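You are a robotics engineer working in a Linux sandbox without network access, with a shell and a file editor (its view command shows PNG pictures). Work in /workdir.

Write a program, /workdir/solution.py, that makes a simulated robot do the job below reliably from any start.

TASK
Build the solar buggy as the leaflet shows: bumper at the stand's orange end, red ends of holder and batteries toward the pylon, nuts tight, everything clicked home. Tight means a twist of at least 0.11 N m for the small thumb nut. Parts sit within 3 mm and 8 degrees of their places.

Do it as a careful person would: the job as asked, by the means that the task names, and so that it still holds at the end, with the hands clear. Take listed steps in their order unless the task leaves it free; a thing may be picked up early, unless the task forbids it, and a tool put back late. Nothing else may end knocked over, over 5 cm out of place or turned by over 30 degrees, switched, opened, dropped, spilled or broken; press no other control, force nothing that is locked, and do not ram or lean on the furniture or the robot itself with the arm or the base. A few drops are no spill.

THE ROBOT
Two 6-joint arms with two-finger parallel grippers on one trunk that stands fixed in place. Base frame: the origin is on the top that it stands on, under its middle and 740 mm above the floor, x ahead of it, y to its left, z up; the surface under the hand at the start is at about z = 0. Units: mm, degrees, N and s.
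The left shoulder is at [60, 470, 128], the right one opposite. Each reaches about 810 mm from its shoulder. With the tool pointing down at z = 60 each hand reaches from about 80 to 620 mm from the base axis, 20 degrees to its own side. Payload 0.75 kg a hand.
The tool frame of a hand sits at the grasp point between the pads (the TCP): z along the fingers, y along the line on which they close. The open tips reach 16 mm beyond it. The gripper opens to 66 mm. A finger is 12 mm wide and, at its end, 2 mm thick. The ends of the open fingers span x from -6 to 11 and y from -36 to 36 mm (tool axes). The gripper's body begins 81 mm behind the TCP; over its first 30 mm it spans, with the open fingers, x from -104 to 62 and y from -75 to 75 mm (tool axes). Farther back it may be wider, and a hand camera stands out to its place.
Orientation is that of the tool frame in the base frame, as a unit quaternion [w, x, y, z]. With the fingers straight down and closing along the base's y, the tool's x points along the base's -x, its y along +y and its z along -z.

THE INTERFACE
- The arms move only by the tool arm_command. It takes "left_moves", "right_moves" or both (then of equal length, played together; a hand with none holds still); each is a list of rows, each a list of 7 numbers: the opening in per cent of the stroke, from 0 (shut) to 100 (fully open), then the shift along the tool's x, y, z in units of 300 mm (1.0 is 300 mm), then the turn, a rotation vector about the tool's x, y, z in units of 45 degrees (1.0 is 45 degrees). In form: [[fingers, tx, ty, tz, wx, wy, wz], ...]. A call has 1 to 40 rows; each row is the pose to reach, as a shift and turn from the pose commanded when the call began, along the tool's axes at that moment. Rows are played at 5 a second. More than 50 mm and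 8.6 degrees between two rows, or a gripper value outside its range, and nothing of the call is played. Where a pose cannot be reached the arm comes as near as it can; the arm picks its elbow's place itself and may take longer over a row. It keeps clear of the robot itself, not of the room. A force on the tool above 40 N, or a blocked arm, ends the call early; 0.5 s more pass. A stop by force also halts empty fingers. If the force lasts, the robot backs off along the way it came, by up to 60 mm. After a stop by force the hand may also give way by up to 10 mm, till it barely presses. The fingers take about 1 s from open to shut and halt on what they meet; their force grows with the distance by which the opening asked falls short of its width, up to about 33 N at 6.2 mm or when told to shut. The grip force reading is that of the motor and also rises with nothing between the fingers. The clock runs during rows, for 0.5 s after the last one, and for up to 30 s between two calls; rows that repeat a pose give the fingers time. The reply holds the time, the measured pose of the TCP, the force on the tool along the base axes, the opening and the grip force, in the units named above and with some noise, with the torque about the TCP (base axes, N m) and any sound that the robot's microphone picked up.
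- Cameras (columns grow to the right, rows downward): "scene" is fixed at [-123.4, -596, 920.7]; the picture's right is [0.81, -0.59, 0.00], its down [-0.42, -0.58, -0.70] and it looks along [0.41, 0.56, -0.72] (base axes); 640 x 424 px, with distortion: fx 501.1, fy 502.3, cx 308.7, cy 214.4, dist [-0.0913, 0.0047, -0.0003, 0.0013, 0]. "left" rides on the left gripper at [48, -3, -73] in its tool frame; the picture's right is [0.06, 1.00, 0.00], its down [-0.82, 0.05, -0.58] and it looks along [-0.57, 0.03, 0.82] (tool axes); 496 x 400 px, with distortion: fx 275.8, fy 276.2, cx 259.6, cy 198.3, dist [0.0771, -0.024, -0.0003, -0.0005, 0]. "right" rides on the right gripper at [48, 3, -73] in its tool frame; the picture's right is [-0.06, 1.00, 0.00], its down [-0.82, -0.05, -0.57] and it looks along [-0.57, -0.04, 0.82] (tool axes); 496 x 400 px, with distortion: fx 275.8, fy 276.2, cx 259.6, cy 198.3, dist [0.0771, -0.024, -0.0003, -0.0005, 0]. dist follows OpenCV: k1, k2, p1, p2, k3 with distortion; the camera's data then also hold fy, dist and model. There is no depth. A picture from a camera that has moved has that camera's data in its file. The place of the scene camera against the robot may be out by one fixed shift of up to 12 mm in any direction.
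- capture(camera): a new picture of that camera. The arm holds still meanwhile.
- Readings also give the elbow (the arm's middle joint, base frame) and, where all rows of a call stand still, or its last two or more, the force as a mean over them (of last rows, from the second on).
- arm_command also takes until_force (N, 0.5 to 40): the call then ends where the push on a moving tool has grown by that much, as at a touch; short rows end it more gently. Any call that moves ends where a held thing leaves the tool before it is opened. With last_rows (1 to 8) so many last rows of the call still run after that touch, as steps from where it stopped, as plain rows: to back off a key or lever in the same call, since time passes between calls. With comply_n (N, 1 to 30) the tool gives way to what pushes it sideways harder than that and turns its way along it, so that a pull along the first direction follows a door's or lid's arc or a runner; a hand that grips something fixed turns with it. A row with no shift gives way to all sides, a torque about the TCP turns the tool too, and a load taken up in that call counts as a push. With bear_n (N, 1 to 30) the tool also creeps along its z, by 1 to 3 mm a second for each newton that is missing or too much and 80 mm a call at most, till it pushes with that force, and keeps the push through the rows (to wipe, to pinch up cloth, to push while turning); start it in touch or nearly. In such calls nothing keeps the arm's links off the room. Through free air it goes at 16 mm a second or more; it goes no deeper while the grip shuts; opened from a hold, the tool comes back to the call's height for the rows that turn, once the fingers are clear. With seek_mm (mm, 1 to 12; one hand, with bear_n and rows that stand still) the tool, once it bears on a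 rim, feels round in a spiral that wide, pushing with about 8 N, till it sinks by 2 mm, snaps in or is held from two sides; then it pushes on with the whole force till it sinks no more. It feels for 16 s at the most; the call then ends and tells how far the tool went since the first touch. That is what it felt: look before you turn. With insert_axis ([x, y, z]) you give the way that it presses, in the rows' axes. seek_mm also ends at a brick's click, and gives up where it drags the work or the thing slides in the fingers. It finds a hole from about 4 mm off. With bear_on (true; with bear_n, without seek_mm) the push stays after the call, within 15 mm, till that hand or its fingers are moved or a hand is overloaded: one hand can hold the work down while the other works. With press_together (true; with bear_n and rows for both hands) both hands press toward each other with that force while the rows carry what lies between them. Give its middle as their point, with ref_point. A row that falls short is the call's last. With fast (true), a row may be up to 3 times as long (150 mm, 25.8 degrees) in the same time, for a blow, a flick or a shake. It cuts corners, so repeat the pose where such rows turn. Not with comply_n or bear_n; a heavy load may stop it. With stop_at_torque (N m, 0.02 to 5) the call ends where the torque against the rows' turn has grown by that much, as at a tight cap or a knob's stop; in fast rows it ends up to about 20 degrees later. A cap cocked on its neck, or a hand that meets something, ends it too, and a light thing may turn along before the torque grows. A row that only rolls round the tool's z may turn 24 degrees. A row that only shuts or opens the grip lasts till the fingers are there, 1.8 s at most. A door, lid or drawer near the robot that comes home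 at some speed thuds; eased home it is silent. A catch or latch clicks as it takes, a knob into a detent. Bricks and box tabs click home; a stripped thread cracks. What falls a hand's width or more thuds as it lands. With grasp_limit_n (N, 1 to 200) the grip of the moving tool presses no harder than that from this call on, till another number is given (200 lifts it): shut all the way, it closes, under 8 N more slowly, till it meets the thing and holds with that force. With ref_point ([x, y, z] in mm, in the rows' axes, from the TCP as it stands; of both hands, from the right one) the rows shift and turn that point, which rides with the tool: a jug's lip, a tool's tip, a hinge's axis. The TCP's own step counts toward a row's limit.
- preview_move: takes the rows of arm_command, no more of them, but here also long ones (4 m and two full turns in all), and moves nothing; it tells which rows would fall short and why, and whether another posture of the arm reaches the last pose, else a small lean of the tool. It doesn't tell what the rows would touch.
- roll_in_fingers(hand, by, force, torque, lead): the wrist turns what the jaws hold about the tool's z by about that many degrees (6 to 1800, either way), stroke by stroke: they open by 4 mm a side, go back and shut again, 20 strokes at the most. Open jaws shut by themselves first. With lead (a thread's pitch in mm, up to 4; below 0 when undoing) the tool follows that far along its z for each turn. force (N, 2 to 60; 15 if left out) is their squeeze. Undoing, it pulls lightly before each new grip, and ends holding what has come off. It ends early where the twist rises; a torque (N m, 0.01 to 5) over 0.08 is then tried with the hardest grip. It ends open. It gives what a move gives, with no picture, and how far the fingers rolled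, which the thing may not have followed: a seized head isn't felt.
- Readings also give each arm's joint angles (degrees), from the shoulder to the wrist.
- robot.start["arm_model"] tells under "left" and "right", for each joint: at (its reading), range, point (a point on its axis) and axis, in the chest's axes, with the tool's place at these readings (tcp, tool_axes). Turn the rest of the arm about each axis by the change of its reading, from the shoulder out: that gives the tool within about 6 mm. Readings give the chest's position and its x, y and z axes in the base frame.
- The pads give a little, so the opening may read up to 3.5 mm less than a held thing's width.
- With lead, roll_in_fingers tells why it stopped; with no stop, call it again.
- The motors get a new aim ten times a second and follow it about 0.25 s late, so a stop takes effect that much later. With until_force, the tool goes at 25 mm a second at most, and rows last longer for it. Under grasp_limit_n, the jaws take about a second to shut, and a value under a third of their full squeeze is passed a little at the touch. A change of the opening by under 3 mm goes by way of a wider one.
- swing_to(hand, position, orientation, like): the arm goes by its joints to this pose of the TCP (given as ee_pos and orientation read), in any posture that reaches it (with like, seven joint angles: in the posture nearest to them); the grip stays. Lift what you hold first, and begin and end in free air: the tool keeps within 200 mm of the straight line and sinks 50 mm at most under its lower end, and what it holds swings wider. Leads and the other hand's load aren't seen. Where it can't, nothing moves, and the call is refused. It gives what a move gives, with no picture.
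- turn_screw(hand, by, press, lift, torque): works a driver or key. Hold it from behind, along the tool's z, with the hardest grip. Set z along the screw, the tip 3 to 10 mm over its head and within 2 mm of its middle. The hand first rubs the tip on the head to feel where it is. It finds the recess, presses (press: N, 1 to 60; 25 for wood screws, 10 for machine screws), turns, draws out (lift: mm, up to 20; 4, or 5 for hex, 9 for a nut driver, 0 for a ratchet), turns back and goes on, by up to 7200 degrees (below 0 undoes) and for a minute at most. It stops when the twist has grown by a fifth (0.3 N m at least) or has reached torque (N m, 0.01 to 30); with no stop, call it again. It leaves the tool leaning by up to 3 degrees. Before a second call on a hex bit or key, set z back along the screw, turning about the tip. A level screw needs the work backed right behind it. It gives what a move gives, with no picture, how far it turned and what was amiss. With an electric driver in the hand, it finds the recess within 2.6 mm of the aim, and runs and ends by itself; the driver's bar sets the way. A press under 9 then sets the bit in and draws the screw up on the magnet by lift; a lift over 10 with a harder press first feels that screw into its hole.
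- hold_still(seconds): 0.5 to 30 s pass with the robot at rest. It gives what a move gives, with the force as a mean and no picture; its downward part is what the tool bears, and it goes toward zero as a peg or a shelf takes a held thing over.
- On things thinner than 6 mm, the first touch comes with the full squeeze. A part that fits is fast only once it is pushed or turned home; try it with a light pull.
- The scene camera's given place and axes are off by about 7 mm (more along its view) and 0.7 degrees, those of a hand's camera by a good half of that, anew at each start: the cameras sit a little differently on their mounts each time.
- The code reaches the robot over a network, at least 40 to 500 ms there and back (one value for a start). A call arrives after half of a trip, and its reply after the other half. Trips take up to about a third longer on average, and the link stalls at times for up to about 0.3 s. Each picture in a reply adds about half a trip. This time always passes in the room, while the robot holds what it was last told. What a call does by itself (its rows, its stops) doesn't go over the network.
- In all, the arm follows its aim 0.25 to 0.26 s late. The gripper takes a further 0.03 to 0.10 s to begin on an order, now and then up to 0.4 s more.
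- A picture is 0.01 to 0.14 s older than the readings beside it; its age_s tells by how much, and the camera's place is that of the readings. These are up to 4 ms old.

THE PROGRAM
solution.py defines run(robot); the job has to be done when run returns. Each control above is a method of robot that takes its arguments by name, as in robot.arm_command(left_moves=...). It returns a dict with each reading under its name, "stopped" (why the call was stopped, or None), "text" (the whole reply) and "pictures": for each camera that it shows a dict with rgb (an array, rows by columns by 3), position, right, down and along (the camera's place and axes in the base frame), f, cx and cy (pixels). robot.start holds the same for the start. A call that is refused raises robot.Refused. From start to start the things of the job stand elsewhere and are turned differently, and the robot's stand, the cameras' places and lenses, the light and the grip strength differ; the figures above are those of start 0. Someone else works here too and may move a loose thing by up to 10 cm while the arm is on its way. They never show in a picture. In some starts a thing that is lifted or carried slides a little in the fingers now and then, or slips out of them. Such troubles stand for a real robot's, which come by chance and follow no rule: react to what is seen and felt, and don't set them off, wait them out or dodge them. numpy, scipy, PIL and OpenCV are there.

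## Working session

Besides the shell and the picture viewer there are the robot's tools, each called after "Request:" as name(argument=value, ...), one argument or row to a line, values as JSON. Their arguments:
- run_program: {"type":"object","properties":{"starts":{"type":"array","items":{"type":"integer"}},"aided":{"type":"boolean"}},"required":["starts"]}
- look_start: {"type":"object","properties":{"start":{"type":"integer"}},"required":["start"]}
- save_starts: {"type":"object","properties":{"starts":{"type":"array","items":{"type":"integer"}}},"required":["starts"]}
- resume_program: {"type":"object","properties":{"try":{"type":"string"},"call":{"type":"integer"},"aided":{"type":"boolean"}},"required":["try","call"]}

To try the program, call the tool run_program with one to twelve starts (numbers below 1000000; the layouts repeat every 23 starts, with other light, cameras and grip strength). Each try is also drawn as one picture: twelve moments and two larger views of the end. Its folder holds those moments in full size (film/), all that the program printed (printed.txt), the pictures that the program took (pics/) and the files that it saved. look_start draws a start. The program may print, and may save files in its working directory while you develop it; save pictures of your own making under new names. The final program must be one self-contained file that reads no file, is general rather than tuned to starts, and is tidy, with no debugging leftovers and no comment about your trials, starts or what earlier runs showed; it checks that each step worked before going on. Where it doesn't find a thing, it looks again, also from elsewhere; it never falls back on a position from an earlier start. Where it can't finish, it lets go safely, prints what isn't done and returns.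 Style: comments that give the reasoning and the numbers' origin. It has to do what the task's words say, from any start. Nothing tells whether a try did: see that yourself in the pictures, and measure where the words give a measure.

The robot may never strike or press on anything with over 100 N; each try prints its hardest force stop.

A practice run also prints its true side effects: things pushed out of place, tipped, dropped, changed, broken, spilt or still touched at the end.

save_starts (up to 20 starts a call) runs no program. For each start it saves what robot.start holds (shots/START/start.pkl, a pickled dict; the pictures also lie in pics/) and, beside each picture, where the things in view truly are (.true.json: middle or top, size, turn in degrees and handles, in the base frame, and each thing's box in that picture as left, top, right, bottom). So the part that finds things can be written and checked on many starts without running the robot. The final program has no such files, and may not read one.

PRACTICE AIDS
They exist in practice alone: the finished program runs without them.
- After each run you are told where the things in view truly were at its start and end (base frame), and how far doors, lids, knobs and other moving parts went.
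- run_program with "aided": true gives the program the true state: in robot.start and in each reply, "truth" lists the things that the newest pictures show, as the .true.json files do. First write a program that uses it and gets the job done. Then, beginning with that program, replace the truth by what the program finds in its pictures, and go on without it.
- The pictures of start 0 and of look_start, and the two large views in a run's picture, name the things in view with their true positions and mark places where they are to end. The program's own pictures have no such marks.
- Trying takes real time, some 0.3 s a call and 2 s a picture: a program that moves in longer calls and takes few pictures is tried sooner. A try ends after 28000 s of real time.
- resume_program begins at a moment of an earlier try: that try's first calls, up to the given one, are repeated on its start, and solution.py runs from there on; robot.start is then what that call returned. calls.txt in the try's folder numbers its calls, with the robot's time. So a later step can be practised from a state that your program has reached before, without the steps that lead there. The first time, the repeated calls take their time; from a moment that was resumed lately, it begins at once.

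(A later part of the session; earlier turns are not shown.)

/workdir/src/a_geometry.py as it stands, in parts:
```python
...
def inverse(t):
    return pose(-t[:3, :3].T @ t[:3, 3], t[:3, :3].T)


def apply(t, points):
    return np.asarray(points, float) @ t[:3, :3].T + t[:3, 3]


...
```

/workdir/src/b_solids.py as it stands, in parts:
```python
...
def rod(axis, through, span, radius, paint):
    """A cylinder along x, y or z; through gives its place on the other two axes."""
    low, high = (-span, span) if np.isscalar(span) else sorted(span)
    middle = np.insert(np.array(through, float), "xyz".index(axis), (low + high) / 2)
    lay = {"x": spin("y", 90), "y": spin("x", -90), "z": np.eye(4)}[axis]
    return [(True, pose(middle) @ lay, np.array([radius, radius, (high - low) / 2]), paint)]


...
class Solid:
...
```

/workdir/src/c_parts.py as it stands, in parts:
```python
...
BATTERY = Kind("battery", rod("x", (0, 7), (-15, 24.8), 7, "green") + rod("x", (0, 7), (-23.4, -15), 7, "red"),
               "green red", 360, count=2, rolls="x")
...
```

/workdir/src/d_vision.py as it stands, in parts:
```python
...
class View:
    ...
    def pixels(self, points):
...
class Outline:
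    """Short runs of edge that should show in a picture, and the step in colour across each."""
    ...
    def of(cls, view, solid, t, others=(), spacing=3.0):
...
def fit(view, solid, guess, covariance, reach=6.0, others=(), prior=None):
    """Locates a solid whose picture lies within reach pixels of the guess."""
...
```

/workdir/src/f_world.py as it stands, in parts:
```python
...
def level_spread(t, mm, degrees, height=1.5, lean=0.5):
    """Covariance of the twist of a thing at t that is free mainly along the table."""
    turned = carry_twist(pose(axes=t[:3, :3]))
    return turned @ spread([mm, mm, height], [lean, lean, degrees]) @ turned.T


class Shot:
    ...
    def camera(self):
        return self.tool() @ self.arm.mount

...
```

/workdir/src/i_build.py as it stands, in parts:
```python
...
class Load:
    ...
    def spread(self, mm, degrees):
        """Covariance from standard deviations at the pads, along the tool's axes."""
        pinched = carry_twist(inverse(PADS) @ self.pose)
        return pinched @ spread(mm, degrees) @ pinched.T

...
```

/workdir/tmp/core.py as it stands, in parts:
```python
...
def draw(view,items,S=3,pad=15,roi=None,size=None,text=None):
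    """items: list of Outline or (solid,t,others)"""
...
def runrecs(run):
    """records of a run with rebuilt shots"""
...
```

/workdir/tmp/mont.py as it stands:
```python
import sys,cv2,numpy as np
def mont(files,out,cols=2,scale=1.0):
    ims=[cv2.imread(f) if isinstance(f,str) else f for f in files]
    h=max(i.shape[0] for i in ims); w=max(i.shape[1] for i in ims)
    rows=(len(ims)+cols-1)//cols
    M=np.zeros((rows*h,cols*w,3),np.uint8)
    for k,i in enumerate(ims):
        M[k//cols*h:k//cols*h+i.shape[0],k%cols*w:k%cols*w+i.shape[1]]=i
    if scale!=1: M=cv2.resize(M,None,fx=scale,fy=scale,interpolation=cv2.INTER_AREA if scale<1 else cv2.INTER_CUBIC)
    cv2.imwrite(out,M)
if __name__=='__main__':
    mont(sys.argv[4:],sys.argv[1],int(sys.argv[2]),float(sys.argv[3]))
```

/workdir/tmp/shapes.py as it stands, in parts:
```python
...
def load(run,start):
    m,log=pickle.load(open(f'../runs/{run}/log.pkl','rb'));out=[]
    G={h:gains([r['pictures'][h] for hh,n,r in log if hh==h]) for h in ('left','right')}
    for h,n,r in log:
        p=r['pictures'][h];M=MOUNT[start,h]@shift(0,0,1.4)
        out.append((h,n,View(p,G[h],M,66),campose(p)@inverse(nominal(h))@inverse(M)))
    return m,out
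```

```bash
cd /workdir; ls tmp | head -150 | tr '\n' ' '; echo; cat tmp/lg.sh tmp/z1.py tmp/core.py tmp/x6.py tmp/fake.py tmp/dry.py; ls runs | tr '\n' ' ' | cut -c1-3000; du -sh runs; df -h . | tail -1
```

```text
T_axle.pkl T_battery.pkl T_buggy.pkl T_clip.pkl T_holder.pkl T_motor.pkl T_nut.pkl T_panel.pkl T_pylon.pkl T_spacer.pkl T_switch.pkl ba0.pkl ba6.pkl c1.py c2.py cal.pkl cam.py cams.pkl carve.py chart.pkl core.py data.py dry.py ev.py fake.py fing.py fing2.py k1.py k2.py kin.py lg.sh m.png m1.png m2.png map.py mont.py mounts.pkl obs.pkl par.pkl par2.pkl plot.py prop.npy propT.pkl s1.py s2.py s3.py s4.py s5.py s6.py s7.py sh2.py shapes.py show.py v1.py v2.py v3.py v4.py v5.py w1.py w2.py w3.py w4.py w5.py w6.py x1.py x2.py x3.log x3.py x4.py x5.py x6.log x6.py x7.py y1.py y2.py y3.py y4.py y5.py y6.py y7.py y8.py z1.py z2.py 
#!/bin/bash
# lg.sh RUN_start FROMSTEP [TOSTEP] [extra filter]
awk -v a="$2" -v b="${3:-99}" '/=====/{k=$3} k>=a&&k<=b' /workdir/runs/$1/log.txt | grep -v -E "travel|steady|opened|at grasp| base |${4:-zzzz}" | sed 's/stopped in row//;s/; the commanded.*//;s/np.float64//g;s/  */ /g' | cut -c1-${W:-130}
from core import *
# z1.py run n1 n2 ... : in-hand fit and base fit overlays
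b,R=runrecs(sys.argv[1]);ims=[]
for n in map(int,sys.argv[2:]):
    rs=[r for r in R if r['n']==n];s=rs[0]['shot'];kind=ALLK[rs[0]['kind']];items=[]
    held=[r['held'] for r in rs if 'held' in r];fr=[r['frame'] for r in rs if 'frame' in r]
    hs=[(kind.solid,inverse(s.arm.mount)@held[0])] if held else []
    if held: items.append(hs[0])
    if fr: items.append((assembly(rs[0]['built']),inverse(s.camera())@fr[0],hs))
    for r in rs:
        if 'thing' in r: items.append((kind.solid,inverse(s.camera())@r['thing']))
    ims.append(draw(s.view,items,pad=int(os.environ.get('PAD',35)),size=int(os.environ.get('SZ',420)),text=str(n)))
mont(ims,'m.png',int(os.environ.get('NC',3)))
# loads the source parts into one namespace for offline work
import glob,os,pickle,sys,json,time
_here=os.path.dirname(os.path.abspath(__file__))
for _f in sorted(glob.glob(_here+'/../src/[a-y]_*.py')):
    exec(compile(open(_f).read(),_f,'exec'))
STATE=None
exec(open(_here+'/../exp/dev.py').read())
np.set_printoptions(precision=2,suppress=True,linewidth=200)
from mont import mont
def rgbof(view):
    return np.clip(view.features@np.linalg.inv(TO_FEATURES).T,0,255).astype(np.uint8)
def draw(view,items,S=3,pad=15,roi=None,size=None,text=None):
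    """items: list of Outline or (solid,t,others)"""
    ol=[o if isinstance(o,Outline) else Outline.of(view,o[0],o[1],o[2] if len(o)>2 else (),2.0) for o in items]
    im=rgbof(view)[:,:,::-1]
    if roi is None:
        px=np.concatenate([o.pixels.reshape(-1,2) for o in ol[:1]]+[np.zeros((0,2))])
        if not len(px): px=np.array([[0,0],[495,399]])
        lo=np.maximum(px.min(0)-pad,0).astype(int);hi=np.minimum(px.max(0)+pad,[496,400]).astype(int)
    else: lo,hi=np.array(roi[:2]),np.array(roi[2:])
    if size: S=size/max(hi-lo)
    im=cv2.resize(np.ascontiguousarray(im[lo[1]:hi[1],lo[0]:hi[0]]),None,fx=S,fy=S,interpolation=cv2.INTER_CUBIC)
    for k,o in enumerate(ol):
        for p in o.pixels.reshape(-1,2):
            q=((p-lo+0.5)*S-0.5).round().astype(int)
            cv2.rectangle(im,(q[0],q[1]),(q[0]+int(S>2.5),q[1]+int(S>2.5)),[(255,0,255),(0,255,255),(0,255,0),(255,255,0)][k%4],-1)
    if text: cv2.putText(im,text,(3,12),0,0.42,(0,0,255),1)
    return im
def campose(p): 
    return pose(p['position'],Rotation.from_matrix(np.array([p['right'],p['down'],p['along']],float).T).as_matrix())
def runrecs(run):
    """records of a run with rebuilt shots"""
    from data import loadpic
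    d=glob.glob(f'/workdir/runs/{run}*')[0]
    st=pickle.load(open(sorted(glob.glob(d+'/state_*.pkl'))[0],'rb'));b=restore_builder(None,st);arms={a.name:a for a in b.arms}
    out=[];shots={}
    caps=[int(l.split()[0]) for l in open(d+'/calls.txt') if 'capture' in l];pics=[f for f in sorted(glob.glob(d+'/pics/*.png'),key=lambda f:int(os.path.basename(f).split('_')[0])) if '/000_' not in f]
    caps=caps[len(caps)-len(pics):]
    for r in pickle.load(open(d+'/recs.pkl','rb')):
        if 'arm' in r:
            f=pics[caps.index(r['n']):][:1] if r['n'] in caps else []
            if f and r['n'] not in shots: shots[r['n']]=Shot(arms[r['arm']],r['q'],r['gap'],loadpic(f[0]))
        r['shot']=shots.get(r['n']);out.append(r)
    return b,out
def assembly(n): return Solid([p for s in STEPS[:n] for p in moved(s.kind.pieces,s.seat)])
from w1 import *
CH=pickle.load(open('chart.pkl','rb'))
def world(k):
    rb=Rb(k);arms=[Arm(rb,n) for n in ('left','right')];E,TW,TH,L,H=CH[k]
    for a,e in zip(arms,E):a.errors=e
    return arms,[Thing(KINDS[n],p) for n,p in TH],[Thing(leaflet(w),p) for w,p in L],Room.layered(H)
def job(k):
    arms,things,L,H=world(k);stand=things[0];loose=things[1:];frame=stand.pose@shift(z=STAND_TOP);built=[];txt='';t0=time.time()
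    for step in STEPS:
        best=None
        for th in [t for t in loose if t.kind is step.kind]:
            room=Room([stand,ROBOT]+L+built+[t for t in loose if t is not th],H)
            P=Planner(arms,step,frame,room);p=P.direct(th.pose)
            if not p or p[0]>22:
                o=P.stopover(th.pose,th.kind.rests[0])
                if o and (not p or o[0]+8<p[0]):
                    p2=P.direct(o[2].part);p=(o[0]+8,o[1],p2[1].arm.name[0]+f'{p2[0]:.0f}' if p2 else 'NO')
            if not best or (p and (not best[0] or p[0]<best[0][0])): best=p,th
        if not best: txt+=f' {step.kind.name[:3]}:MISSING';continue
        p,th=best;loose.remove(th)
        built.append(Thing(step.kind,frame@step.seat))
        txt+=f' {step.kind.name[:3]}:'+(f'{p[1].arm.name[0]}{p[0]:.0f}'+('>'+p[2] if isinstance(p[2],str) else '') if p else f'NO({th.pose[0,3]:.0f},{th.pose[1,3]:.0f})')
    print(k,round(time.time()-t0),stand.pose[:2,3].round(),txt,flush=True)
if __name__=='__main__':
    multiprocessing.Pool(2).map(job,list(map(int,sys.argv[1:])) or range(20),1)
from core import *
class Fake:
    """kinematic stand-in: checks rows and reach, renders nothing"""
    class Refused(Exception): pass
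    def __init__(s,k):
        s.start=pickle.load(open(f'{os.path.dirname(os.path.abspath(__file__))}/../shots/{k}/start.pkl','rb')) if isinstance(k,int) else k
        s.arms={n:Arm(s,n) for n in ('left','right')};s.t=0;s.calls=0;s.gap={'left':66.,'right':66.}
    def reply(s):
        r={'stopped':None,'time_s':s.t,'text':''}
        for n,a in s.arms.items():
            q=a.q-a.lead(a.q,0)*0.3;t=a.chain(q)[0];qq=Rotation.from_matrix(t[:3,:3]).as_quat()
            r.update({n+'_ee_pos':t[:3,3],n+'_orientation':[qq[3],*qq[:3]],n+'_joint angles':np.insert(np.degrees(q),2,0),n+'_finger_gap':s.gap[n],n+'_force':[0,0,0],n+'_mean force':[0,0,0],n+'_grip_force':0,n+'_ft_torque':[0,0,0]})
        return r
    def hold_still(s,seconds): s.t+=seconds;return s.reply()
    def roll_in_fingers(s,**k): r=s.reply();r['stopped']='tight';return r
    def capture(s,camera): return {'pictures':{camera:s.start['pictures'][camera]}}
    def arm_command(s,left_moves=None,right_moves=None,**o):
        s.calls+=1
        for n,rows in (('left',left_moves),('right',right_moves)):
            if rows is None: continue
            assert 1<=len(rows)<=40
            a=s.arms[n];T=a.chain(a.q)[0];last=np.eye(4)
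            for r in rows:
                d=pose(np.array(r[1:4])*300,turn(np.array(r[4:])*45*DEG));tw=twist_between(last,d);last=d
                assert np.linalg.norm(tw[:3])<=50 and np.linalg.norm(tw[3:])<=(24 if np.abs(tw[:5]).max()<1e-6 else 8.6)*DEG and 0<=r[0]<=100,tw
                a.q=a._invert(T@d,a.q);assert a.q is not None
                assert (a.q>a.limits[:,0]).all() and (a.q<a.limits[:,1]).all(),np.degrees(a.q)
            s.t+=.2*len(rows)+.7;s.gap[n]=r[0]*.66
        r=s.reply()
        if o.get('stop_at_torque'):
            s.k=getattr(s,'k',0)+1
            if s.k%4 in (2,3): a.q[5]=0;r=s.reply();r['stopped']='torque'
        if o.get('bear_n'): r['heard']='snap'
        return r
if __name__=='__main__':
    os.chdir('/tmp');exec(open('/workdir/solution.py').read());f=Fake(int(sys.argv[1]) if len(sys.argv)>1 else 0);run(f);print('dry run ok',f.calls,round(f.t))
# dry run of the dev solution on the kinematic stand-in, with fits that always agree
import sys,os,pickle
k=int(sys.argv[1]) if len(sys.argv)>1 else 0
from x6 import *
import fake
f=fake.Fake(k);os.chdir('/tmp');G={};exec(open('/workdir/solution.py').read(),G)
def survey(self):
    E,TW,TH,L,H=CH[k];T=[G['Thing'](G['ALLK'][n],p) for n,p in TH];self.stand=T[0];self.loose=T[1:];self.leaflets=[G['Thing'](G['leaflet'](w),p) for w,p in L];self.heights=H;self.layers=G['Room'].layered(H)
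    for a in self.arms:a.glide(a.solve(G['hand_pose'](a,*G['PARK'])))
G['Table'].survey=survey;G['STATE']=None
G['fit']=lambda view,solid,guess,*a,**k:G['Fit'](guess,np.eye(6),.8,100)
G['Load'].has_slid=lambda *a:False
G['Shot'].colour_match=lambda *a:1.
og=G['Arm'].grip;opick=G['Builder'].pick;W=[0]
def pick(self,thing,start): W[0]=start.grasp.width;return opick(self,thing,start)
G['Builder'].pick=pick
oc=f.arm_command
def ac(**k):
    r=oc(**k)
    for n in ('left','right'):
        if r[n+'_finger_gap']<.1:r[n+'_finger_gap']=W[0]-1
    return r
f.arm_command=ac
G['run'](f);print(os.popen('grep -c . /tmp/log.txt; grep -A12 Traceback /tmp/log.txt; tail -n 12 /tmp/log.txt').read(),f.calls,round(f.t))
002_start6 003_start0 004_start0 005_start0 006_start0 006_start6 007_start0 007_start3 007_start9 008_start0 008_start1 009_start0 009_start2 010_start0 010_start2 011_start0 011_start2 012_start0 012_start1 012_start2 012_start3 012_start4 012_start5 012_start6 012_start7 012_start8 012_start9 013_start10 013_start11 013_start12 013_start13 013_start14 013_start15 013_start16 013_start17 013_start18 013_start19 014_start0 015_start0 016_start0 017_start0 018_start0 019_start16 019_start18 019_start19 019_start3 019_start6 019_start8 020_start3 021_start3 022_start3 023_start3 024_start3 025_start3 026_start16 026_start42 026_start8 026_start9 027_start3 
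1.3G	runs
/dev/vda        252G  3.4G   78G   5% /
```

View /workdir/start0/pics/000_scene.png

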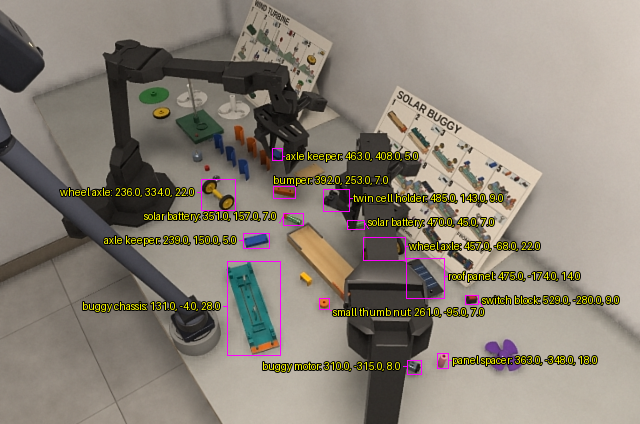

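```bash
cd /workdir; for r in 026_start9 026_start16 026_start8; do echo "## $r"; grep -E "=====| in \[|sought|pressed|moved|eased|seated" runs/$r/log.txt | sed 's/  */ /g' | cut -c1-110; done | head -170
```

```text
## 026_start9
50 ===== 0 chassis t 79 real 99
74 in [0.09 0.57 2.81] [ 0.1 -1.3 3.2] 57.40 
75 sought 10 [-0.49 -0.91 -0.74] [-0.1 -0.4 0.7] 57.40 
78 seated 0.78 [0.03 0. 0.01] [0.02 0.03 0. ]
78 ===== 1 axle t 175 real 145
98 in [-0.39 0.23 6.66] [0.7 1.7 3.1] 10.60 
99 moved -1.00 [0.27 0.81 0.39] [-0.5 0.7 6.9] 
102 seated 0.55 [-0.1 -0.59 -0.9 ] [-0.81 0.17 0.21]
102 ===== 2 axle t 225 real 176
125 in [-0.4 0.18 5.86] [-1.9 1.9 1.6] 10.60 
126 moved -1.00 [-0.18 0.32 -0.3 ] [ 0.8 -0.3 3.8] 
129 seated 0.54 [-0.09 4.32 -3.92] [ 6.08 -0.14 0.54]
129 ===== 3 keeper t 287 real 209
148 in [-0.11 1.04 0.7 ] [0.4 0.4 6.8] 22.80 snap
151 seated 0.75 [ 0.07 0.72 -0.74] [ 2.75 -0.36 0.39]
151 ===== 4 keeper t 332 real 234
191 in [ 0.79 -0.43 0.39] [ 2.4 -4.1 12.3] 22.80 snap
194 seated 0.82 [-0.24 0.24 -0.08] [ 2.81 1.81 -0.03]
194 ===== 5 bumper t 421 real 284
230 in [0.4 1. 3.74] [1. 0. 2.8] 55.40 
231 moved -1.00 [0.22 0.9 0.57] [ 0.6 -2.2 7.6] snap
234 seated 0.94 [-0.37 -0.09 0.78] [0.8 0.8 0.32]
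234 ===== 6 switch t 502 real 339
252 in [-0.05 0.91 0.74] [1.5 0.1 4.5] 20.80 
253 pressed 14 [ 0.04 0.58 -0.31] [ 1.6 0.9 21.8] 20.80 snap
256 seated 0.61 [-1.54 1.42 1.82] [3.93 3.24 1.2 ]
256 ===== 7 holder t 543 real 367
282 in [-0.15 -0.32 6.42] [ 1. -0.6 4.5] 14.20 
283 sought 14 [ 0.02 -0.75 0.31] [ 2.2 -1.1 5.7] 14.20 snap
286 seated 0.57 [-0.06 -0.01 1.63] [ 0.23 -1.32 -0.35]
286 ===== 8 battery t 609 real 417
307 in [-0.4 -1.21 11.2 ] [ 0.3 -0.9 2.3] 12.50 
308 moved -1.00 [ 0.56 -1.23 3.63] [0.5 2.2 8.5] 
309 pressed 14 [ 0.31 -1.02 -0.11] [-1. 3.4 17.6] 12.50 snap
312 seated 0.72 [ 1.31 -0.36 -0.81] [ 0.05 -4.17 0.65]
312 ===== 9 battery t 672 real 466
354 in [-0.52 0.33 9.85] [1.5 2. 2.4] 12.50 
355 moved -1.00 [-0.56 0.91 2.85] [3.4 1.2 7.2] 
356 pressed 14 [-0.64 0.82 -0.27] [ 6.2 5.8 21.2] 12.50 snap
359 seated 0.75 [ 1.66 0.05 -1.55] [-0.03 -5.82 0.48]
359 ===== 10 spacer t 777 real 549
381 in [-0.19 0.61 46.24] [-0.3 1.5 2.1] 12.50 
382 moved -1.00 [ 0.21 0.37 -0.53] [-0.2 -0.8 6.5] 
385 seated 0.67 [0.39 0.11 0.64] [-0.37 0.55 0.15]
385 ===== 11 spacer t 839 real 589
407 in [-0.37 -0.33 46.03] [ 0.6 -1.1 2.1] 12.50 
408 moved -1.00 [-0.32 0.18 -0.09] [ 1.6 -1.9 7.6] 
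411 seated 0.81 [-0.26 0.4 0.13] [-0.26 0.44 -0.09]
411 ===== 12 panel t 894 real 626
435 in [-0.29 1.13 11.84] [0.6 1.8 2. ] 54.80 
436 moved -1.00 [-0.2 1.16 3.77] [-0.3 -0.2 11.2] 
437 sought 10 [-1.3 -0.91 1.31] [ 1.4 -1.5 6.7] 54.80 
438 eased [-2.79 -1.66 -3.41] 
442 seated 0.70 [0.01 0.04 0.05] [ 0.35 0.05 -0.19]
442 ===== 13 nut t 966 real 688
461 in [-0.16 0.2 6.76] [1.1 0.6 1.6] 19.80 
462 moved 3.50 [-0.12 0.17 4.84] [2.2 1.5 8.6] 
531 seated 0.95 [-0.4 -0.29 0.75] [ 0.27 -0.38 -0.04]
531 ===== 14 nut t 1170 real 852
562 in [ 0.52 -0.51 7.59] [ 1.1 -1.2 1.9] 19.80 
563 moved 3.50 [ 0.66 -0.4 5.79] [ 0.8 -0.5 2.5] 
## 026_start16
50 ===== 0 chassis t 85 real 107
68 in [0.44 0.15 2.05] [ 2.6 1.7 10.4] 57.50 
69 sought 10 [ 0.24 0.36 -0.33] [ -6.7 -14.3 8.2] 57.50 
72 seated 0.74 [0.01 0. 0. ] [0. 0.01 0.02]
72 ===== 1 axle t 172 real 149
96 in [0.33 0.47 5.94] [1.2 1.9 3.4] 10.50 
97 moved -1.00 [ 0.63 0.66 -0.18] [ 0. -0.5 7.2] 
100 seated 0.52 [ 0.55 -0.81 -0.76] [-0.54 -0.06 0.05]
100 ===== 2 axle t 233 real 185
121 in [-0.19 -0.11 6.58] [ 0.6 -0.9 2.3] 10.50 
122 moved -1.00 [ 0.35 -0.81 -0.28] [ 0.3 -0.6 3.1] 
125 seated 0.56 [ 0.14 0.97 -1.44] [0.63 0.07 0.85]
125 ===== 3 keeper t 289 real 219
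147 in [0.19 0.85 0.9 ] [-0.1 0.3 3.8] 22.80 
148 pressed 14 [ 0.16 0.29 -0.08] [ 0.7 0.4 21.2] 22.80 snap
151 seated 0.77 [-0.05 -0.91 1.28] [-0.07 0.89 0.43]
151 ===== 4 keeper t 345 real 249
181 in [ 0.61 -0.38 0.87] [0.8 0.9 6.8] 22.80 snap
184 seated 0.95 [0.16 0.17 1.04] [ 0.37 -1.19 0.06]
184 ===== 5 bumper t 416 real 289
224 in [-0.15 -0.01 3.58] [ 0.5 -0.1 2.2] 55.40 
225 moved -1.00 [-0.11 0.06 0.41] [ 0.5 -2.6 7.5] snap
228 seated 0.91 [ 0.03 -0.05 0.37] [-0.87 -1.33 -0.06]
228 ===== 6 switch t 513 real 352
272 in [-0.13 0.31 0.94] [1.1 0.1 4.8] 20.70 
273 pressed 14 [-0.36 0.13 0. ] [-0.6 0. 19.9] 20.70 snap
276 seated 0.60 [-1.91 0.3 2.43] [0.69 4.09 0.12]
276 ===== 7 holder t 614 real 409
298 in [-0.09 0.03 5.65] [ 0.8 -0.7 6.3] 14.30 
299 sought 14 [-0.12 -0.98 0.63] [ 2.3 -6.3 3.5] 14.30 snap
302 seated 0.57 [0.56 0. 2.2 ] [-0.12 -1.35 -0.76]
302 ===== 8 battery t 676 real 450
326 in [-0.45 0.81 9.33] [0.6 1.8 2.9] 12.60 
327 moved -1.00 [0.09 1.86 3.44] [0.8 1.1 8.5] 
328 pressed 14 [ 0.19 1.65 -1.8 ] [ 2.4 3. 16.4] 12.60 snap
331 seated 0.78 [-1.13 -0.03 -1.23] [0.02 4.35 0.38]
331 ===== 9 battery t 745 real 499
371 in [-1.67 -0.27 11.49] [-1.5 -4.8 4.2] 12.60 
372 moved -1.00 [-1.48 1.58 5.21] [3.7 4.1 8.1] 
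373 pressed 14 [-0.75 1.21 0.79] [ 4.1 3.6 14.1] 12.60 
374 pressed 24 [-0.89 0.89 -1.83] [ 2.6 4.3 27.3] 12.60 
375 eased [-0.31 0.35 -1.59] 
377 sought 20 [ 1.12 0.83 -1.63] [-5.9 3. 13.9] 12.90 
378 moved 0.87 [ 1.03 0.9 -1.5 ] [-9.8 -2.9 -0.5] 
379 moved 1.00 [ 1.05 0.92 -1.35] [-9.9 -3. 1.7] 
## 026_start8
50 ===== 0 chassis t 88 real 110
71 in [ 0.19 -0.24 1.33] [1.3 1.7 3.8] 57.20 
72 sought 10 [ 0.3 -0.06 -0.2 ] [ 0. -2.6 17.2] 57.20 
75 seated 0.77 [-0.01 0. -0.03] [0.03 0.03 0. ]
75 ===== 1 axle t 183 real 155
94 in [-0.29 0.68 7.38] [0.7 0.7 2.7] 10.50 
95 moved -1.00 [ 0.05 0.36 -0.1 ] [1.1 1.6 3.2] 
98 seated 0.59 [ 0.12 0.87 -2.15] [ 0.6 -0.2 -0.87]
98 ===== 2 axle t 230 real 181
118 in [-0.38 -0.04 5.33] [ 1.7 -2.6 1. ] 10.50 
119 moved -1.00 [-0.5 -0.39 1.15] [ 0.8 -0.8 2.5] 
122 seated 0.61 [ 0.2 0.59 -0.96] [ 0.2 -0.17 0.43]
122 ===== 3 keeper t 281 real 210
140 in [-0.05 0.92 1.47] [ 1.9 1.6 16.8] 22.70 snap
143 seated 0.71 [ 0.21 -0.79 -0.25] [-1.8 -1.01 0.26]
143 ===== 4 keeper t 328 real 235
162 in [0.38 0.05 0.41] [ 2.8 -2.2 2.7] 22.70 snap
165 seated 0.83 [ 0.15 -0.04 0.27] [-2.4 -1.44 0.24]
165 ===== 5 bumper t 374 real 260
192 in [0.03 0.66 2.57] [0.8 0.3 2.7] 55.40 
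193 moved -1.00 [0.39 1.1 0.14] [1.8 0.7 5.8] 
194 pressed 14 [ 0.08 0.8 -0.79] [-2.1 0.9 19.7] 55.40 snap
197 seated 0.60 [ 1.86 -0.23 2.06] [ -0.28 -11.25 0.1 ]
197 ===== 6 switch t 453 real 311
234 in [ 0.33 -0.23 0.25] [ 1.1 0.5 10.1] 20.80 snap
237 seated 0.61 [-1.99 0.54 1.97] [2.19 4.91 0.39]
237 ===== 7 holder t 537 real 364
274 in [-0.19 0.28 5.07] [0.7 0.3 6.5] 14.00 
275 moved -1.00 [-0.08 0.29 2.99] [ 0.3 -2.9 9.1] 
276 pressed 14 [-0.18 -0.09 0.54] [ 3. 3.1 21.8] 14.00 
277 pressed 24 [ 0.05 0.24 -0.69] [ 3.1 2.1 24.6] 14.00 snap
280 seated 0.56 [ 0.58 -0.13 1.61] [-0.13 -0.55 0.05]
280 ===== 8 battery t 627 real 423
319 in [-0.23 1.1 9.72] [0.6 2.5 3.6] 13.00 
320 moved -1.00 [0.49 1.41 2.87] [-1. -1.6 8.1] 
321 pressed 14 [ 0.3 0.85 -1.86] [-0.9 0.7 15.1] 13.00 snap
324 seated 0.81 [-1.14 -0.15 -0.99] [0.04 3.88 0.48]
324 ===== 9 battery t 761 real 522
366 in [-0.45 0.78 9.16] [0.9 2.3 2.2] 13.00 
367 moved -1.00 [-0.19 1.29 2.14] [1.7 1.1 8.2] 
368 pressed 14 [-0.42 1.13 -0.03] [ 1.1 1.3 18. ] 13.00 snap
371 seated 0.80 [-1.27 -0.2 -0.66] [0.05 5.06 0.96]
371 ===== 10 spacer t 884 real 613
390 in [-0.78 0.01 44.48] [-0.6 0.7 3.3] 12.70 
391 moved -1.00 [-0.26 0.45 -0.14] [ 0.4 2.1 12.4] 
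394 seated 0.83 [-0.39 0.03 1.09] [ 0. -0.47 -0.02]
394 ===== 11 spacer t 933 real 645
414 in [-0.53 -0.05 45.46] [0.2 1.5 2.8] 12.70 
415 moved -1.00 [-0.72 0.01 -0.17] [1.1 0.3 7.7] 
418 seated 0.61 [ 0.31 -0.18 -0.43] [-0.27 0. -0.01]
418 ===== 12 panel t 986 real 679
443 in [-0.08 0.97 9.19] [0.1 1.1 3.3] 54.80 
444 moved -1.00 [0.39 0.8 2.87] [ 1.7 0.1 15.5] 
445 sought 10 [-0.5 0.81 0.91] [-1.4 -8.8 2. ] 54.80 
448 seated 0.74 [ 0.02 -0.08 0.04] [-0.06 -0.07 0.36]
448 ===== 13 nut t 1066 real 741
471 in [ 0.28 -0.18 6.09] [1.4 0.6 2.4] 19.70 
472 moved 3.50 [ 0.37 -0.36 4.92] [ 0.7 -1. 7.6] 
540 seated 0.91 [ 0.19 -0.21 0.54] [0.96 1.76 0.01]
540 ===== 14 nut t 1296 real 930
556 in [-0.04 0.25 6.57] [0.1 1.9 2.2] 19.40 
```

```bash
cd /workdir/tmp; export OMP_NUM_THREADS=1; cat ev.py; python3 ev.py 019_start3 019_start6 019_start8 019_start18 026_start8 026_start42 2>&1 | grep -v "^$" | cut -c1-150 | head -60; python3 -c "
import json,glob
d=json.load(open(glob.glob('/workdir/shots/14/pics/*scene*.true.json')[0] if glob.glob('/workdir/shots/14/pics/*scene*.true.json') else glob.glob('/workdir/shots/14/*scene*.true.json')[0]))
for t in (d if isinstance(d,list) else d['things']): print({k:v for k,v in t.items() if k!='box'})
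" | cut -c1-170 | head -40
```

```text
import re,sys,glob
import numpy as np
for run in sys.argv[1:]:
  for d in sorted(glob.glob(f'/workdir/runs/{run}*')):
    T={};P={}
    for blk in open(d+'/raw.txt').read().split('\n#'):
        try:n=int(blk.lstrip('#').split()[0])
        except: continue
        m=re.search(r'time_s: ([\d.]+)',blk);hand='left' if 'left_moves' in blk else 'right'
        p=re.search(hand+r'_ee_pos: (\[.*?\])',blk)
        if m and p:T[n]=float(m.group(1));P[n]=np.array(eval(p.group(1)))
    at=lambda n:max(k for k in T if k<=n)
    carries=0;out=[]
    for l in open(d+'/log.txt'):
        w=l.split()
        if len(w)<2 or not w[0].isdigit(): continue
        n=int(w[0])
        if w[1]=='plan':kind=w[2]
        if w[1]=='shut':n0=n;carries+=1
        if 'left the tool' in l and w[1]=='!' or 'has left the fingers' in l:
            out.append(f"  DROP {kind} #{carries} call+{n-n0} t+{T[at(n)]-T[at(n0)]:.1f} dz {(P[at(n)]-P[at(n0)])[2]:.0f} dxy {np.linalg.norm((P[at(n)]-P[at(n0)])[:2]):.0f} {'thud' if 'thud' in l else ''}")
        if w[1]=='SLID' or w[1]=='in' and w[2]=='hand':
            v=[np.array(x.split(),float) for x in re.findall(r'\[(.*?)\]',l)]
            if np.linalg.norm(v[-2])>1.6: out.append(f"  slid {kind} #{carries} call+{n-n0} t+{T[at(n)]-T[at(n0)]:.1f} {v[-2].round(1)} {v[-1].round(0)}")
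    print(d.split('/')[-1],'carries',carries);print('\n'.join(out))
019_start3 carries 19
  slid keeper #5 call+6 t+8.5 [0.3 0.  2.3] [-0.  1.  0.]
  slid bumper #7 call+4 t+5.7 [-0.1  0.   3.3] [0. 0. 0.]
  slid battery #11 call+2 t+2.2 [ 2.1 -0.  -3.1] [-0. -1. -0.]
  slid battery #12 call+2 t+2.2 [ 1.5  0.1 -2.2] [-0. -2. -0.]
  slid panel #17 call+50 t+120.9 [0.1 0.  4.5] [0. 0. 0.]
019_start6 carries 17
  slid keeper #6 call+6 t+10.0 [ 0.2 -0.1  2.6] [ 0. -0. -0.]
  DROP holder #9 call+1 t+2.4 dz 40 dxy 1 
  slid battery #13 call+2 t+2.2 [ 3.  -0.  -3.7] [ 0. -1.  0.]
  slid battery #14 call+2 t+2.2 [ 2.4  0.  -2.5] [ 0. -1. -1.]
019_start8 carries 19
019_start18 carries 17
  slid bumper #7 call+4 t+5.6 [-0.4  0.1  1.9] [ 0. -1. -0.]
  slid battery #12 call+2 t+2.3 [ 2.5  0.2 -2.5] [-0. -1.  0.]
  slid battery #13 call+2 t+2.3 [-1.2 -0.4  2.6] [-0. -0. -0.]
  slid panel #17 call+6 t+12.2 [ 0.1 -0.   6.8] [ 0. -1.  0.]
  DROP panel #17 call+9 t+17.6 dz 68 dxy 268 
026_start8 carries 20
  slid pylon #20 call+6 t+10.5 [ 0.3 -0.2  3.9] [1. 0. 0.]
  DROP pylon #20 call+40 t+129.6 dz 41 dxy 312 
026_start42 carries 5
  DROP chassis #1 call+1 t+2.5 dz 41 dxy 2 
{'name': 'buggy chassis', 'centre': [405.0, 40.0, 28.0], 'size': [232.0, 58.0, 55.0], 'yaw': -90.0, 'tilt': 0, 'foot_top_z': [0.0, 55.0]}
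{'name': 'wheel axle', 'centre': [138.0, -17.0, 22.0], 'size': [44.0, 91.0, 43.0], 'yaw': 35.0, 'tilt': 0, 'foot_top_z': [0.0, 43.0]}
{'name': 'wheel axle', 'centre': [386.0, 227.0, 22.0], 'size': [44.0, 91.0, 43.0], 'yaw': 151.0, 'tilt': 0, 'foot_top_z': [0.0, 43.0]}
{'name': 'panel spacer', 'centre': [192.0, 188.0, 18.0], 'size': [14.0, 14.0, 36.0], 'yaw': -161.0, 'tilt': 0, 'foot_top_z': [0.0, 36.0]}
{'name': 'panel spacer', 'centre': [236.0, -205.0, 18.0], 'size': [14.0, 14.0, 36.0], 'yaw': 136.0, 'tilt': 0, 'foot_top_z': [0.0, 36.0]}
{'name': 'roof panel', 'centre': [450.0, -155.0, 14.0], 'size': [104.0, 56.0, 4.0], 'yaw': -86.0, 'tilt': 0, 'foot_top_z': [12.0, 16.0]}
{'name': 'buggy motor', 'centre': [239.0, -141.0, 8.0], 'size': [20.0, 15.0, 40.0], 'yaw': -178.0, 'tilt': 90, 'foot_top_z': [0.0, 15.0]}
{'name': 'axle keeper', 'centre': [162.0, 129.0, 5.0], 'size': [24.0, 56.0, 10.0], 'yaw': -177.0, 'tilt': 0, 'foot_top_z': [0.0, 10.0]}
{'name': 'axle keeper', 'centre': [279.0, 231.0, 5.0], 'size': [24.0, 56.0, 10.0], 'yaw': 87.0, 'tilt': 0, 'foot_top_z': [0.0, 10.0]}
{'name': 'bumper', 'centre': [358.0, 337.0, 7.0], 'size': [14.0, 56.0, 14.0], 'yaw': -150.0, 'tilt': 0, 'foot_top_z': [0.0, 14.0]}
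{'name': 'twin cell holder', 'centre': [540.0, 317.0, 9.0], 'size': [59.0, 50.0, 18.0], 'yaw': 121.0, 'tilt': 0, 'foot_top_z': [0.0, 18.0]}
{'name': 'solar battery', 'centre': [427.0, 376.0, 11.0], 'size': [50.0, 14.0, 14.0], 'yaw': -175.0, 'tilt': 7, 'foot_top_z': [3.0, 19.0]}
{'name': 'solar battery', 'centre': [166.0, 306.0, 7.0], 'size': [50.0, 14.0, 14.0], 'yaw': 71.0, 'tilt': 0, 'foot_top_z': [0.0, 14.0]}
{'name': 'switch block', 'centre': [82.0, -246.0, 9.0], 'size': [12.0, 22.0, 18.0], 'yaw': 46.0, 'tilt': 0, 'foot_top_z': [0.0, 18.0]}
{'name': 'small thumb nut', 'centre': [217.0, -44.0, 7.0], 'size': [21.0, 21.0, 13.0], 'yaw': -100.0, 'tilt': 0, 'foot_top_z': [0.0, 13.0]}
{'name': 'small thumb nut', 'centre': [224.0, -85.0, 7.0], 'size': [21.0, 21.0, 13.0], 'yaw': -113.0, 'tilt': 0, 'foot_top_z': [0.0, 13.0]}
```

```bash
cd /workdir; cat > tmp/inh.py <<'E'
import re,sys,glob,collections
import numpy as np
np.set_printoptions(precision=1,suppress=True,linewidth=200)
D=collections.defaultdict(lambda:collections.defaultdict(list))
for run in sys.argv[1:]:
  for d in sorted(glob.glob(f'/workdir/runs/{run}*')):
    for l in open(d+'/log.txt'):
        w=l.split()
        if len(w)<3: continue
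        v=lambda:[np.array(x.split(),float) for x in re.findall(r'\[([^\[\]]*?)\]',l)]
        if w[1]=='plan':kind=w[2]
        if w[1]=='hover':D[kind]['hq'].append(float(w[2]));D[kind]['hz'].append(v()[0][2])
        if w[1]=='in' and w[2]=='hand':D[kind]['in'].append(v()[-2]);D[kind]['q'].append(v()[0].max())
        if w[1]=='shut':D[kind]['shut'].append(v()[0][2])
        if w[1]=='opened':D[kind]['op'].append(v()[0][2])
for k,d in D.items():
    print(f"{k:9} n{len(d['in']):2} hoverq {np.min(d['hq']):.2f}/{np.mean(d['hq']):.2f} hz {np.mean(d['hz']):.1f}±{np.std(d['hz']):.1f} shut {np.mean(d['shut']):.1f}±{np.std(d['shut']):.1f} inq {np.min(d['q']):.2f}/{np.mean(d['q']):.2f}",np.mean(d['in'],0),np.std(d['in'],0),'open',np.round(np.mean(d['op'] or [0]),1))
E
python3 tmp/inh.py 019 02; grep -B6 -A1 "in hand" runs/026_start16/log.txt | grep -A7 "plan batt" | cut -c1-140
```

```text
chassis   n10 hoverq 0.75/0.78 hz 0.4±0.3 shut -0.0±0.9 inq 0.70/0.73 [-0.1 -0.   0.1] [0.2 0.  0.2] open 0.3
axle      n20 hoverq 0.62/0.73 hz 0.1±0.5 shut 0.7±1.0 inq 0.45/0.59 [ 0.2 -0.  -0.2] [0.3 0.2 0.5] open 0.9
keeper    n23 hoverq 0.05/0.84 hz 0.3±0.6 shut 0.2±0.4 inq 0.83/0.88 [0.  0.  0.2] [0.3 0.  0.4] open 1.0
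bumper    n14 hoverq 0.01/0.89 hz 0.2±0.6 shut 0.5±0.8 inq 0.82/0.85 [ 0.  -0.   0.3] [0.5 0.  0.2] open 0.7
switch    n12 hoverq 0.71/0.84 hz 0.1±0.3 shut 0.3±0.5 inq 0.81/0.89 [-0. -0. -0.] [0.2 0.  0.1] open 0.8
holder    n11 hoverq 0.56/0.73 hz 1.2±0.7 shut -0.1±0.7 inq 0.65/0.78 [ 0.3  0.  -0.2] [1.1 0.1 0.4] open 0.4
battery   n28 hoverq 0.31/0.75 hz -0.5±1.1 shut 0.1±1.0 inq 0.68/0.75 [ 0.5 -0.  -0.7] [1.1 0.1 1.4] open -0.2
spacer    n14 hoverq 0.78/0.86 hz 0.1±0.5 shut 0.4±0.6 inq 0.67/0.74 [-0.  -0.   0.1] [0.4 0.1 0.4] open 0.8
panel     n 7 hoverq 0.39/0.68 hz -0.8±3.5 shut 0.4±0.9 inq 0.74/0.76 [ 0.1 -0.   0.1] [0.2 0.  0.1] open 3.9
nut       n13 hoverq 0.84/0.88 hz 0.1±0.2 shut 0.5±0.8 inq 0.77/0.87 [-0.1 -0.   0.1] [0.1 0.1 0.1] open 0.2
pylon     n 3 hoverq 0.57/0.64 hz 1.2±0.6 shut 1.5±0.3 inq 0.58/0.60 [-0.2  0.   0.3] [0.3 0.1 0.1] open 10.1
motor     n 4 hoverq 0.61/0.65 hz -0.5±0.3 shut 0.0±0.7 inq 0.69/0.71 [ 0.3 -0.   0.3] [0.3 0.  0.4] open 0.0
clip      n 3 hoverq 0.84/0.87 hz 0.4±0.2 shut 1.2±0.7 inq 0.78/0.79 [-0.1  0.  -0.2] [0.2 0.  0. ] open 3.5
propeller n 3 hoverq 0.06/0.48 hz 0.9±1.0 shut 0.4±0.3 inq 0.69/0.71 [-0.1 -0.  -0. ] [0.5 0.1 0.4] open 0.3
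```

```bash
cd /workdir; for r in 019_start6 026_start16; do awk '/=====/{k=$4} k=="battery"' runs/$r/log.txt | grep -E "hover|in hand|shut" | sed 's/  */ /g' | cut -c1-120; done; cd tmp; export OMP_NUM_THREADS=1; N=$(awk '/=====/{k=$4} k=="battery"' ../runs/019_start6/log.txt | grep -E "hover|in hand" | awk '{print $1}' | tail -6 | tr '\n' ' '); PAD=15 SZ=400 python3 z1.py 019_start6 $N
```

```text
340 hover 0.76 0.69 69 [ 0.92 1.12 -2.05]
342 hover 0.76 0.69 98 [ 0.41 0.14 -1.93]
345 shut 13.00 14 [-1.24 -0.06 0.78]
347 in hand [0.72 0.7 0.7 0.71 0.69] 59 [-0.96 -0.15 0.06] [0. 0.03 0.49]
367 hover 0.78 0.71 69 [ 0.67 2.07 -1.53]
369 hover 0.78 0.71 98 [ 0.07 0.6 -1.47]
374 shut 13.00 14 [ 1.88 -0.16 -1.55]
376 in hand [0.71 0.69 0.69 0.79 0.67] 56 [ 3.03 -0.05 -3.69] [ 0. -1.06 0.17]
387 hover 0.81 0.73 69 [-0.48 -1.45 -1.98]
389 hover 0.72 0.65 98 [ 0.01 -0.06 -1.96]
395 shut 13.00 14 [ 2.12 -0.31 -0.73]
397 in hand [0.69 0.7 0.7 0.77 0.64] 60 [ 2.38 0.03 -2.46] [ 0.12 -1.08 -0.89]
305 hover 0.74 0.68 70 [ 1.89 1.04 -1.73]
307 hover 0.66 0.60 98 [-0.01 0.26 -1.32]
313 shut 12.60 14 [-0.79 1.93 -0.63]
315 in hand [0.7 0.7 0.69 0.77 0.67] 65 [ 0.08 -0.07 -0.37] [ 0. -0.36 0.33]
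334 hover 0.85 0.77 68 [ 0.71 -0.54 -0.45]
336 hover 0.78 0.70 98 [ 0.44 -0.08 0.02]
342 shut 12.90 14 [ 0.39 -2.87 0.12]
344 in hand [0.68 0.68 0.68 0.72 0.68] 62 [-0.18 0. -0.11] [-0.01 -1.31 -0.17]
355 hover 0.85 0.77 68 [-0.2 0.98 -1.07]
357 hover 0.76 0.67 98 [ 0.64 -0.31 -1.19]
360 shut 12.60 14 [ 0.85 -1.07 0. ]
362 in hand [0.67 0.68 0.68 0.72 0.66] 65 [-0.36 -0.03 0.26] [-0.01 -0.1 0.48]
392 hover 0.35 0.24 69 [ 4.34 -2.07 0.55]
451 hover 0.31 0.14 69 [1.92 2.38 0.44]
```

View /workdir/tmp/m.png

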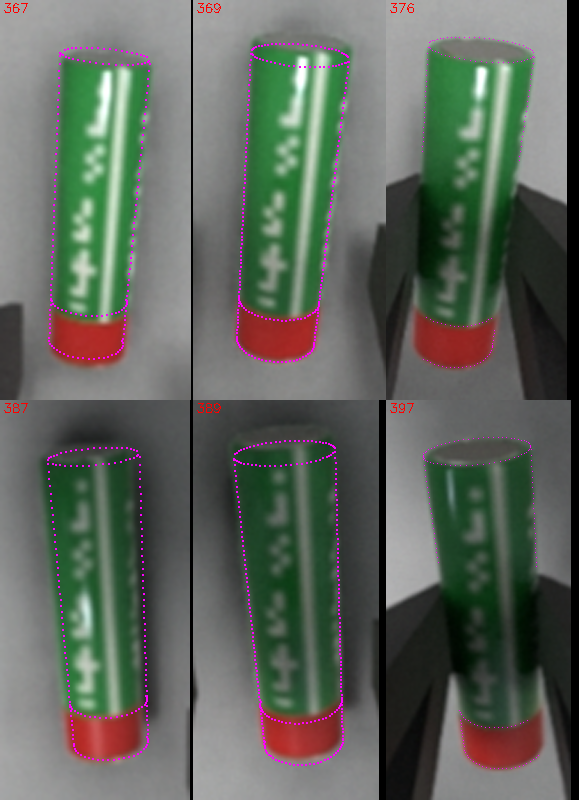

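```bash
cd /workdir/tmp; export OMP_NUM_THREADS=1; cat > b1.py <<'E'
from core import *
ims=[]
for run in ['019_start3','019_start8','026_start9','019_start18','026_start8']:
    b,R=runrecs(run)
    for r in R:
        if r['kind']=='battery' and r['what']=='in hand' and r['shot']:
            s=r['shot'];t=inverse(s.arm.mount)@r['held']
            o=Outline.of(s.view,BATTERY.solid,t,(),2.0);px=o.pixels.reshape(-1,2);lo=px.min(0)-12;hi=px.max(0)+12
            ims.append(draw(s.view,[],roi=[int(max(v,0)) for v in (*lo,*hi)],size=330,text=run+' '+str(r['n'])))
mont(ims[:10],'m.png',5)
E
python3 b1.py
```

```text
(no output)
```

View /workdir/tmp/m.png

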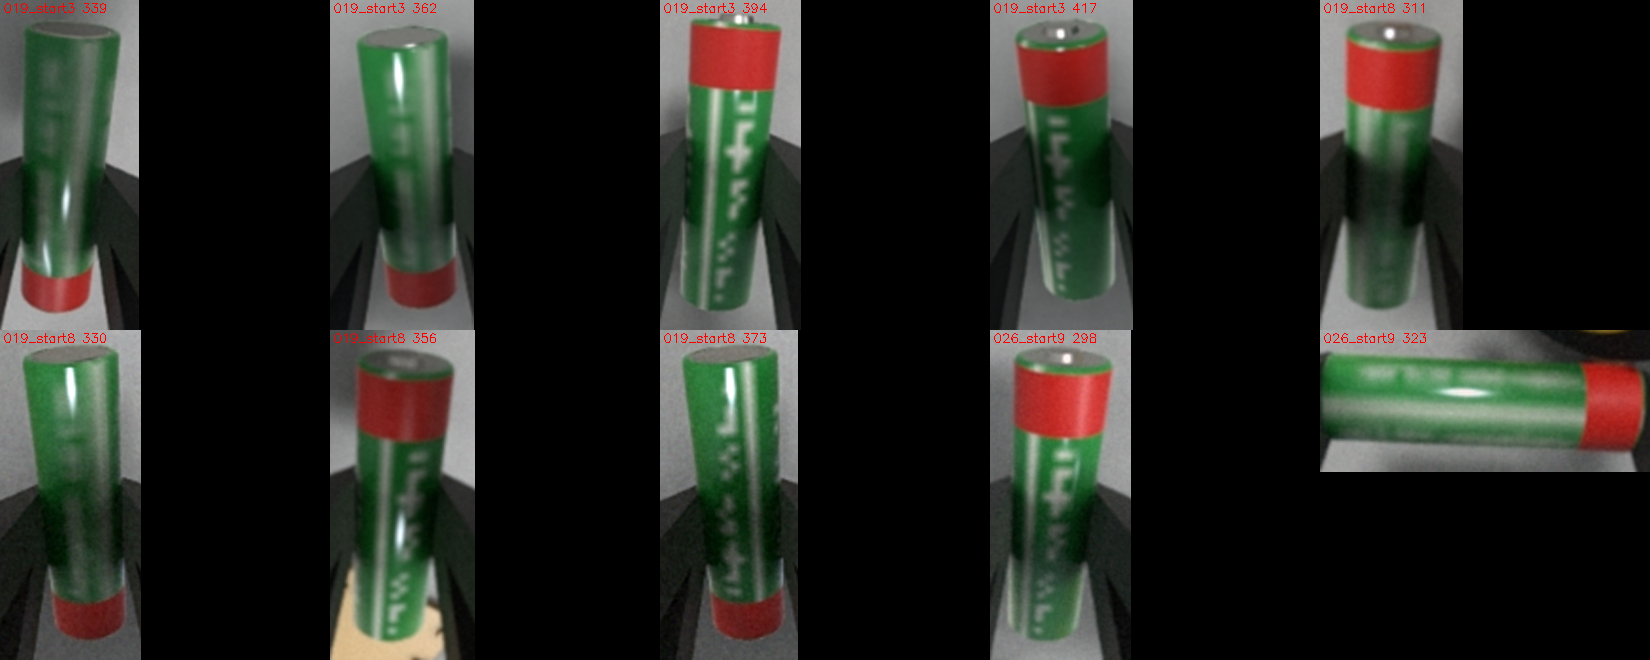

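```bash
cd /workdir/tmp; export OMP_NUM_THREADS=1; cat > b2.py <<'E'
from core import *
D=[]
for run in ['019_start3','019_start8','026_start9','019_start18','026_start8','019_start6','026_start16']:
    b,R=runrecs(run)
    for r in R:
        if r['kind']=='battery' and r['shot']:
            s=r['shot']
            if r['what']=='hover' and abs(r['thing'][2,3])<1: D.append((s,inverse(s.camera())@r['thing'],level_spread(r['thing'],2,3),1))
            if r['what']=='in hand': D.append((s,inverse(s.arm.mount)@r['held'],spread(2,1.5),0))
print(len(D))
def model(p):
    a,b,c,r,r1,r2,rim=p
    return Solid(rod('x',(0,7),(b,c),r,'green')+rod('x',(0,7),(a,b),r,'red')+rod('x',(0,7),(a-rim,a),r-.3,'green')
      +rod('x',(0,7),(c,c+.04),r1,'steel')+rod('x',(0,7),(a-rim-.04,a-rim),r2,'steel')+rod('x',(0,7),(-25,a-rim),2.5,'steel'))
def score(S):
    q=[];z=[]
    for s,t,C,h in D:
        f=fit(s.view,S,t,C,8);q.append(f.quality)
        if h and f.quality>.55:z.append(apply(s.camera()@f.pose,(0,0,7))[2]-7)
    q=np.array(q);return q[q>.5].mean(),np.mean(z),np.std(z)
print('old',score(BATTERY.solid))
p=np.array([-22.8,-15,24.8,7,6.5,5.3,.7]);best=score(model(p));print(p,best)
for it in range(2):
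  for k,d in ((0,.4),(1,.4),(2,.4),(4,.3),(5,.5),(6,.3)):
    for sg in (1,-1):
        q=p.copy();q[k]+=sg*d;sc=score(model(q))
        if sc[0]>best[0]: p,best=q,sc;print(p,np.round(best,3),flush=True);break
E
time python3 b2.py
```

```text
77
old (np.float64(0.7580919984104619), np.float64(-0.49373675420118623), np.float64(1.1414453103292501))
[-22.8 -15.   24.8   7.    6.5   5.3   0.7] (np.float64(0.6759306296274031), np.float64(1.630064009831692), np.float64(0.5093425687526254))
[-23.2 -15.   24.8   7.    6.5   5.3   0.7] [0.74 1.25 0.45]
[-23.2 -15.   25.2   7.    6.5   5.3   0.7] [0.75 0.66 0.5 ]
[-23.2 -15.   25.2   7.    6.8   5.3   0.7] [0.75 0.65 0.47]
[-23.2 -15.   25.2   7.    6.8   4.8   0.7] [0.75 0.63 0.46]
[-23.2 -15.   25.2   7.    6.8   4.8   0.4] [0.77 0.69 0.5 ]
[-23.6 -15.   25.2   7.    6.8   4.8   0.4] [0.78 0.22 0.47]
[-23.6 -15.   25.6   7.    6.8   4.8   0.4] [ 0.79 -0.39  0.52]
[-23.6 -15.   25.6   7.    6.8   4.3   0.4] [ 0.8  -0.4   0.51]
real	0m34.337s
user	0m30.981s
sys	0m0.933s
```

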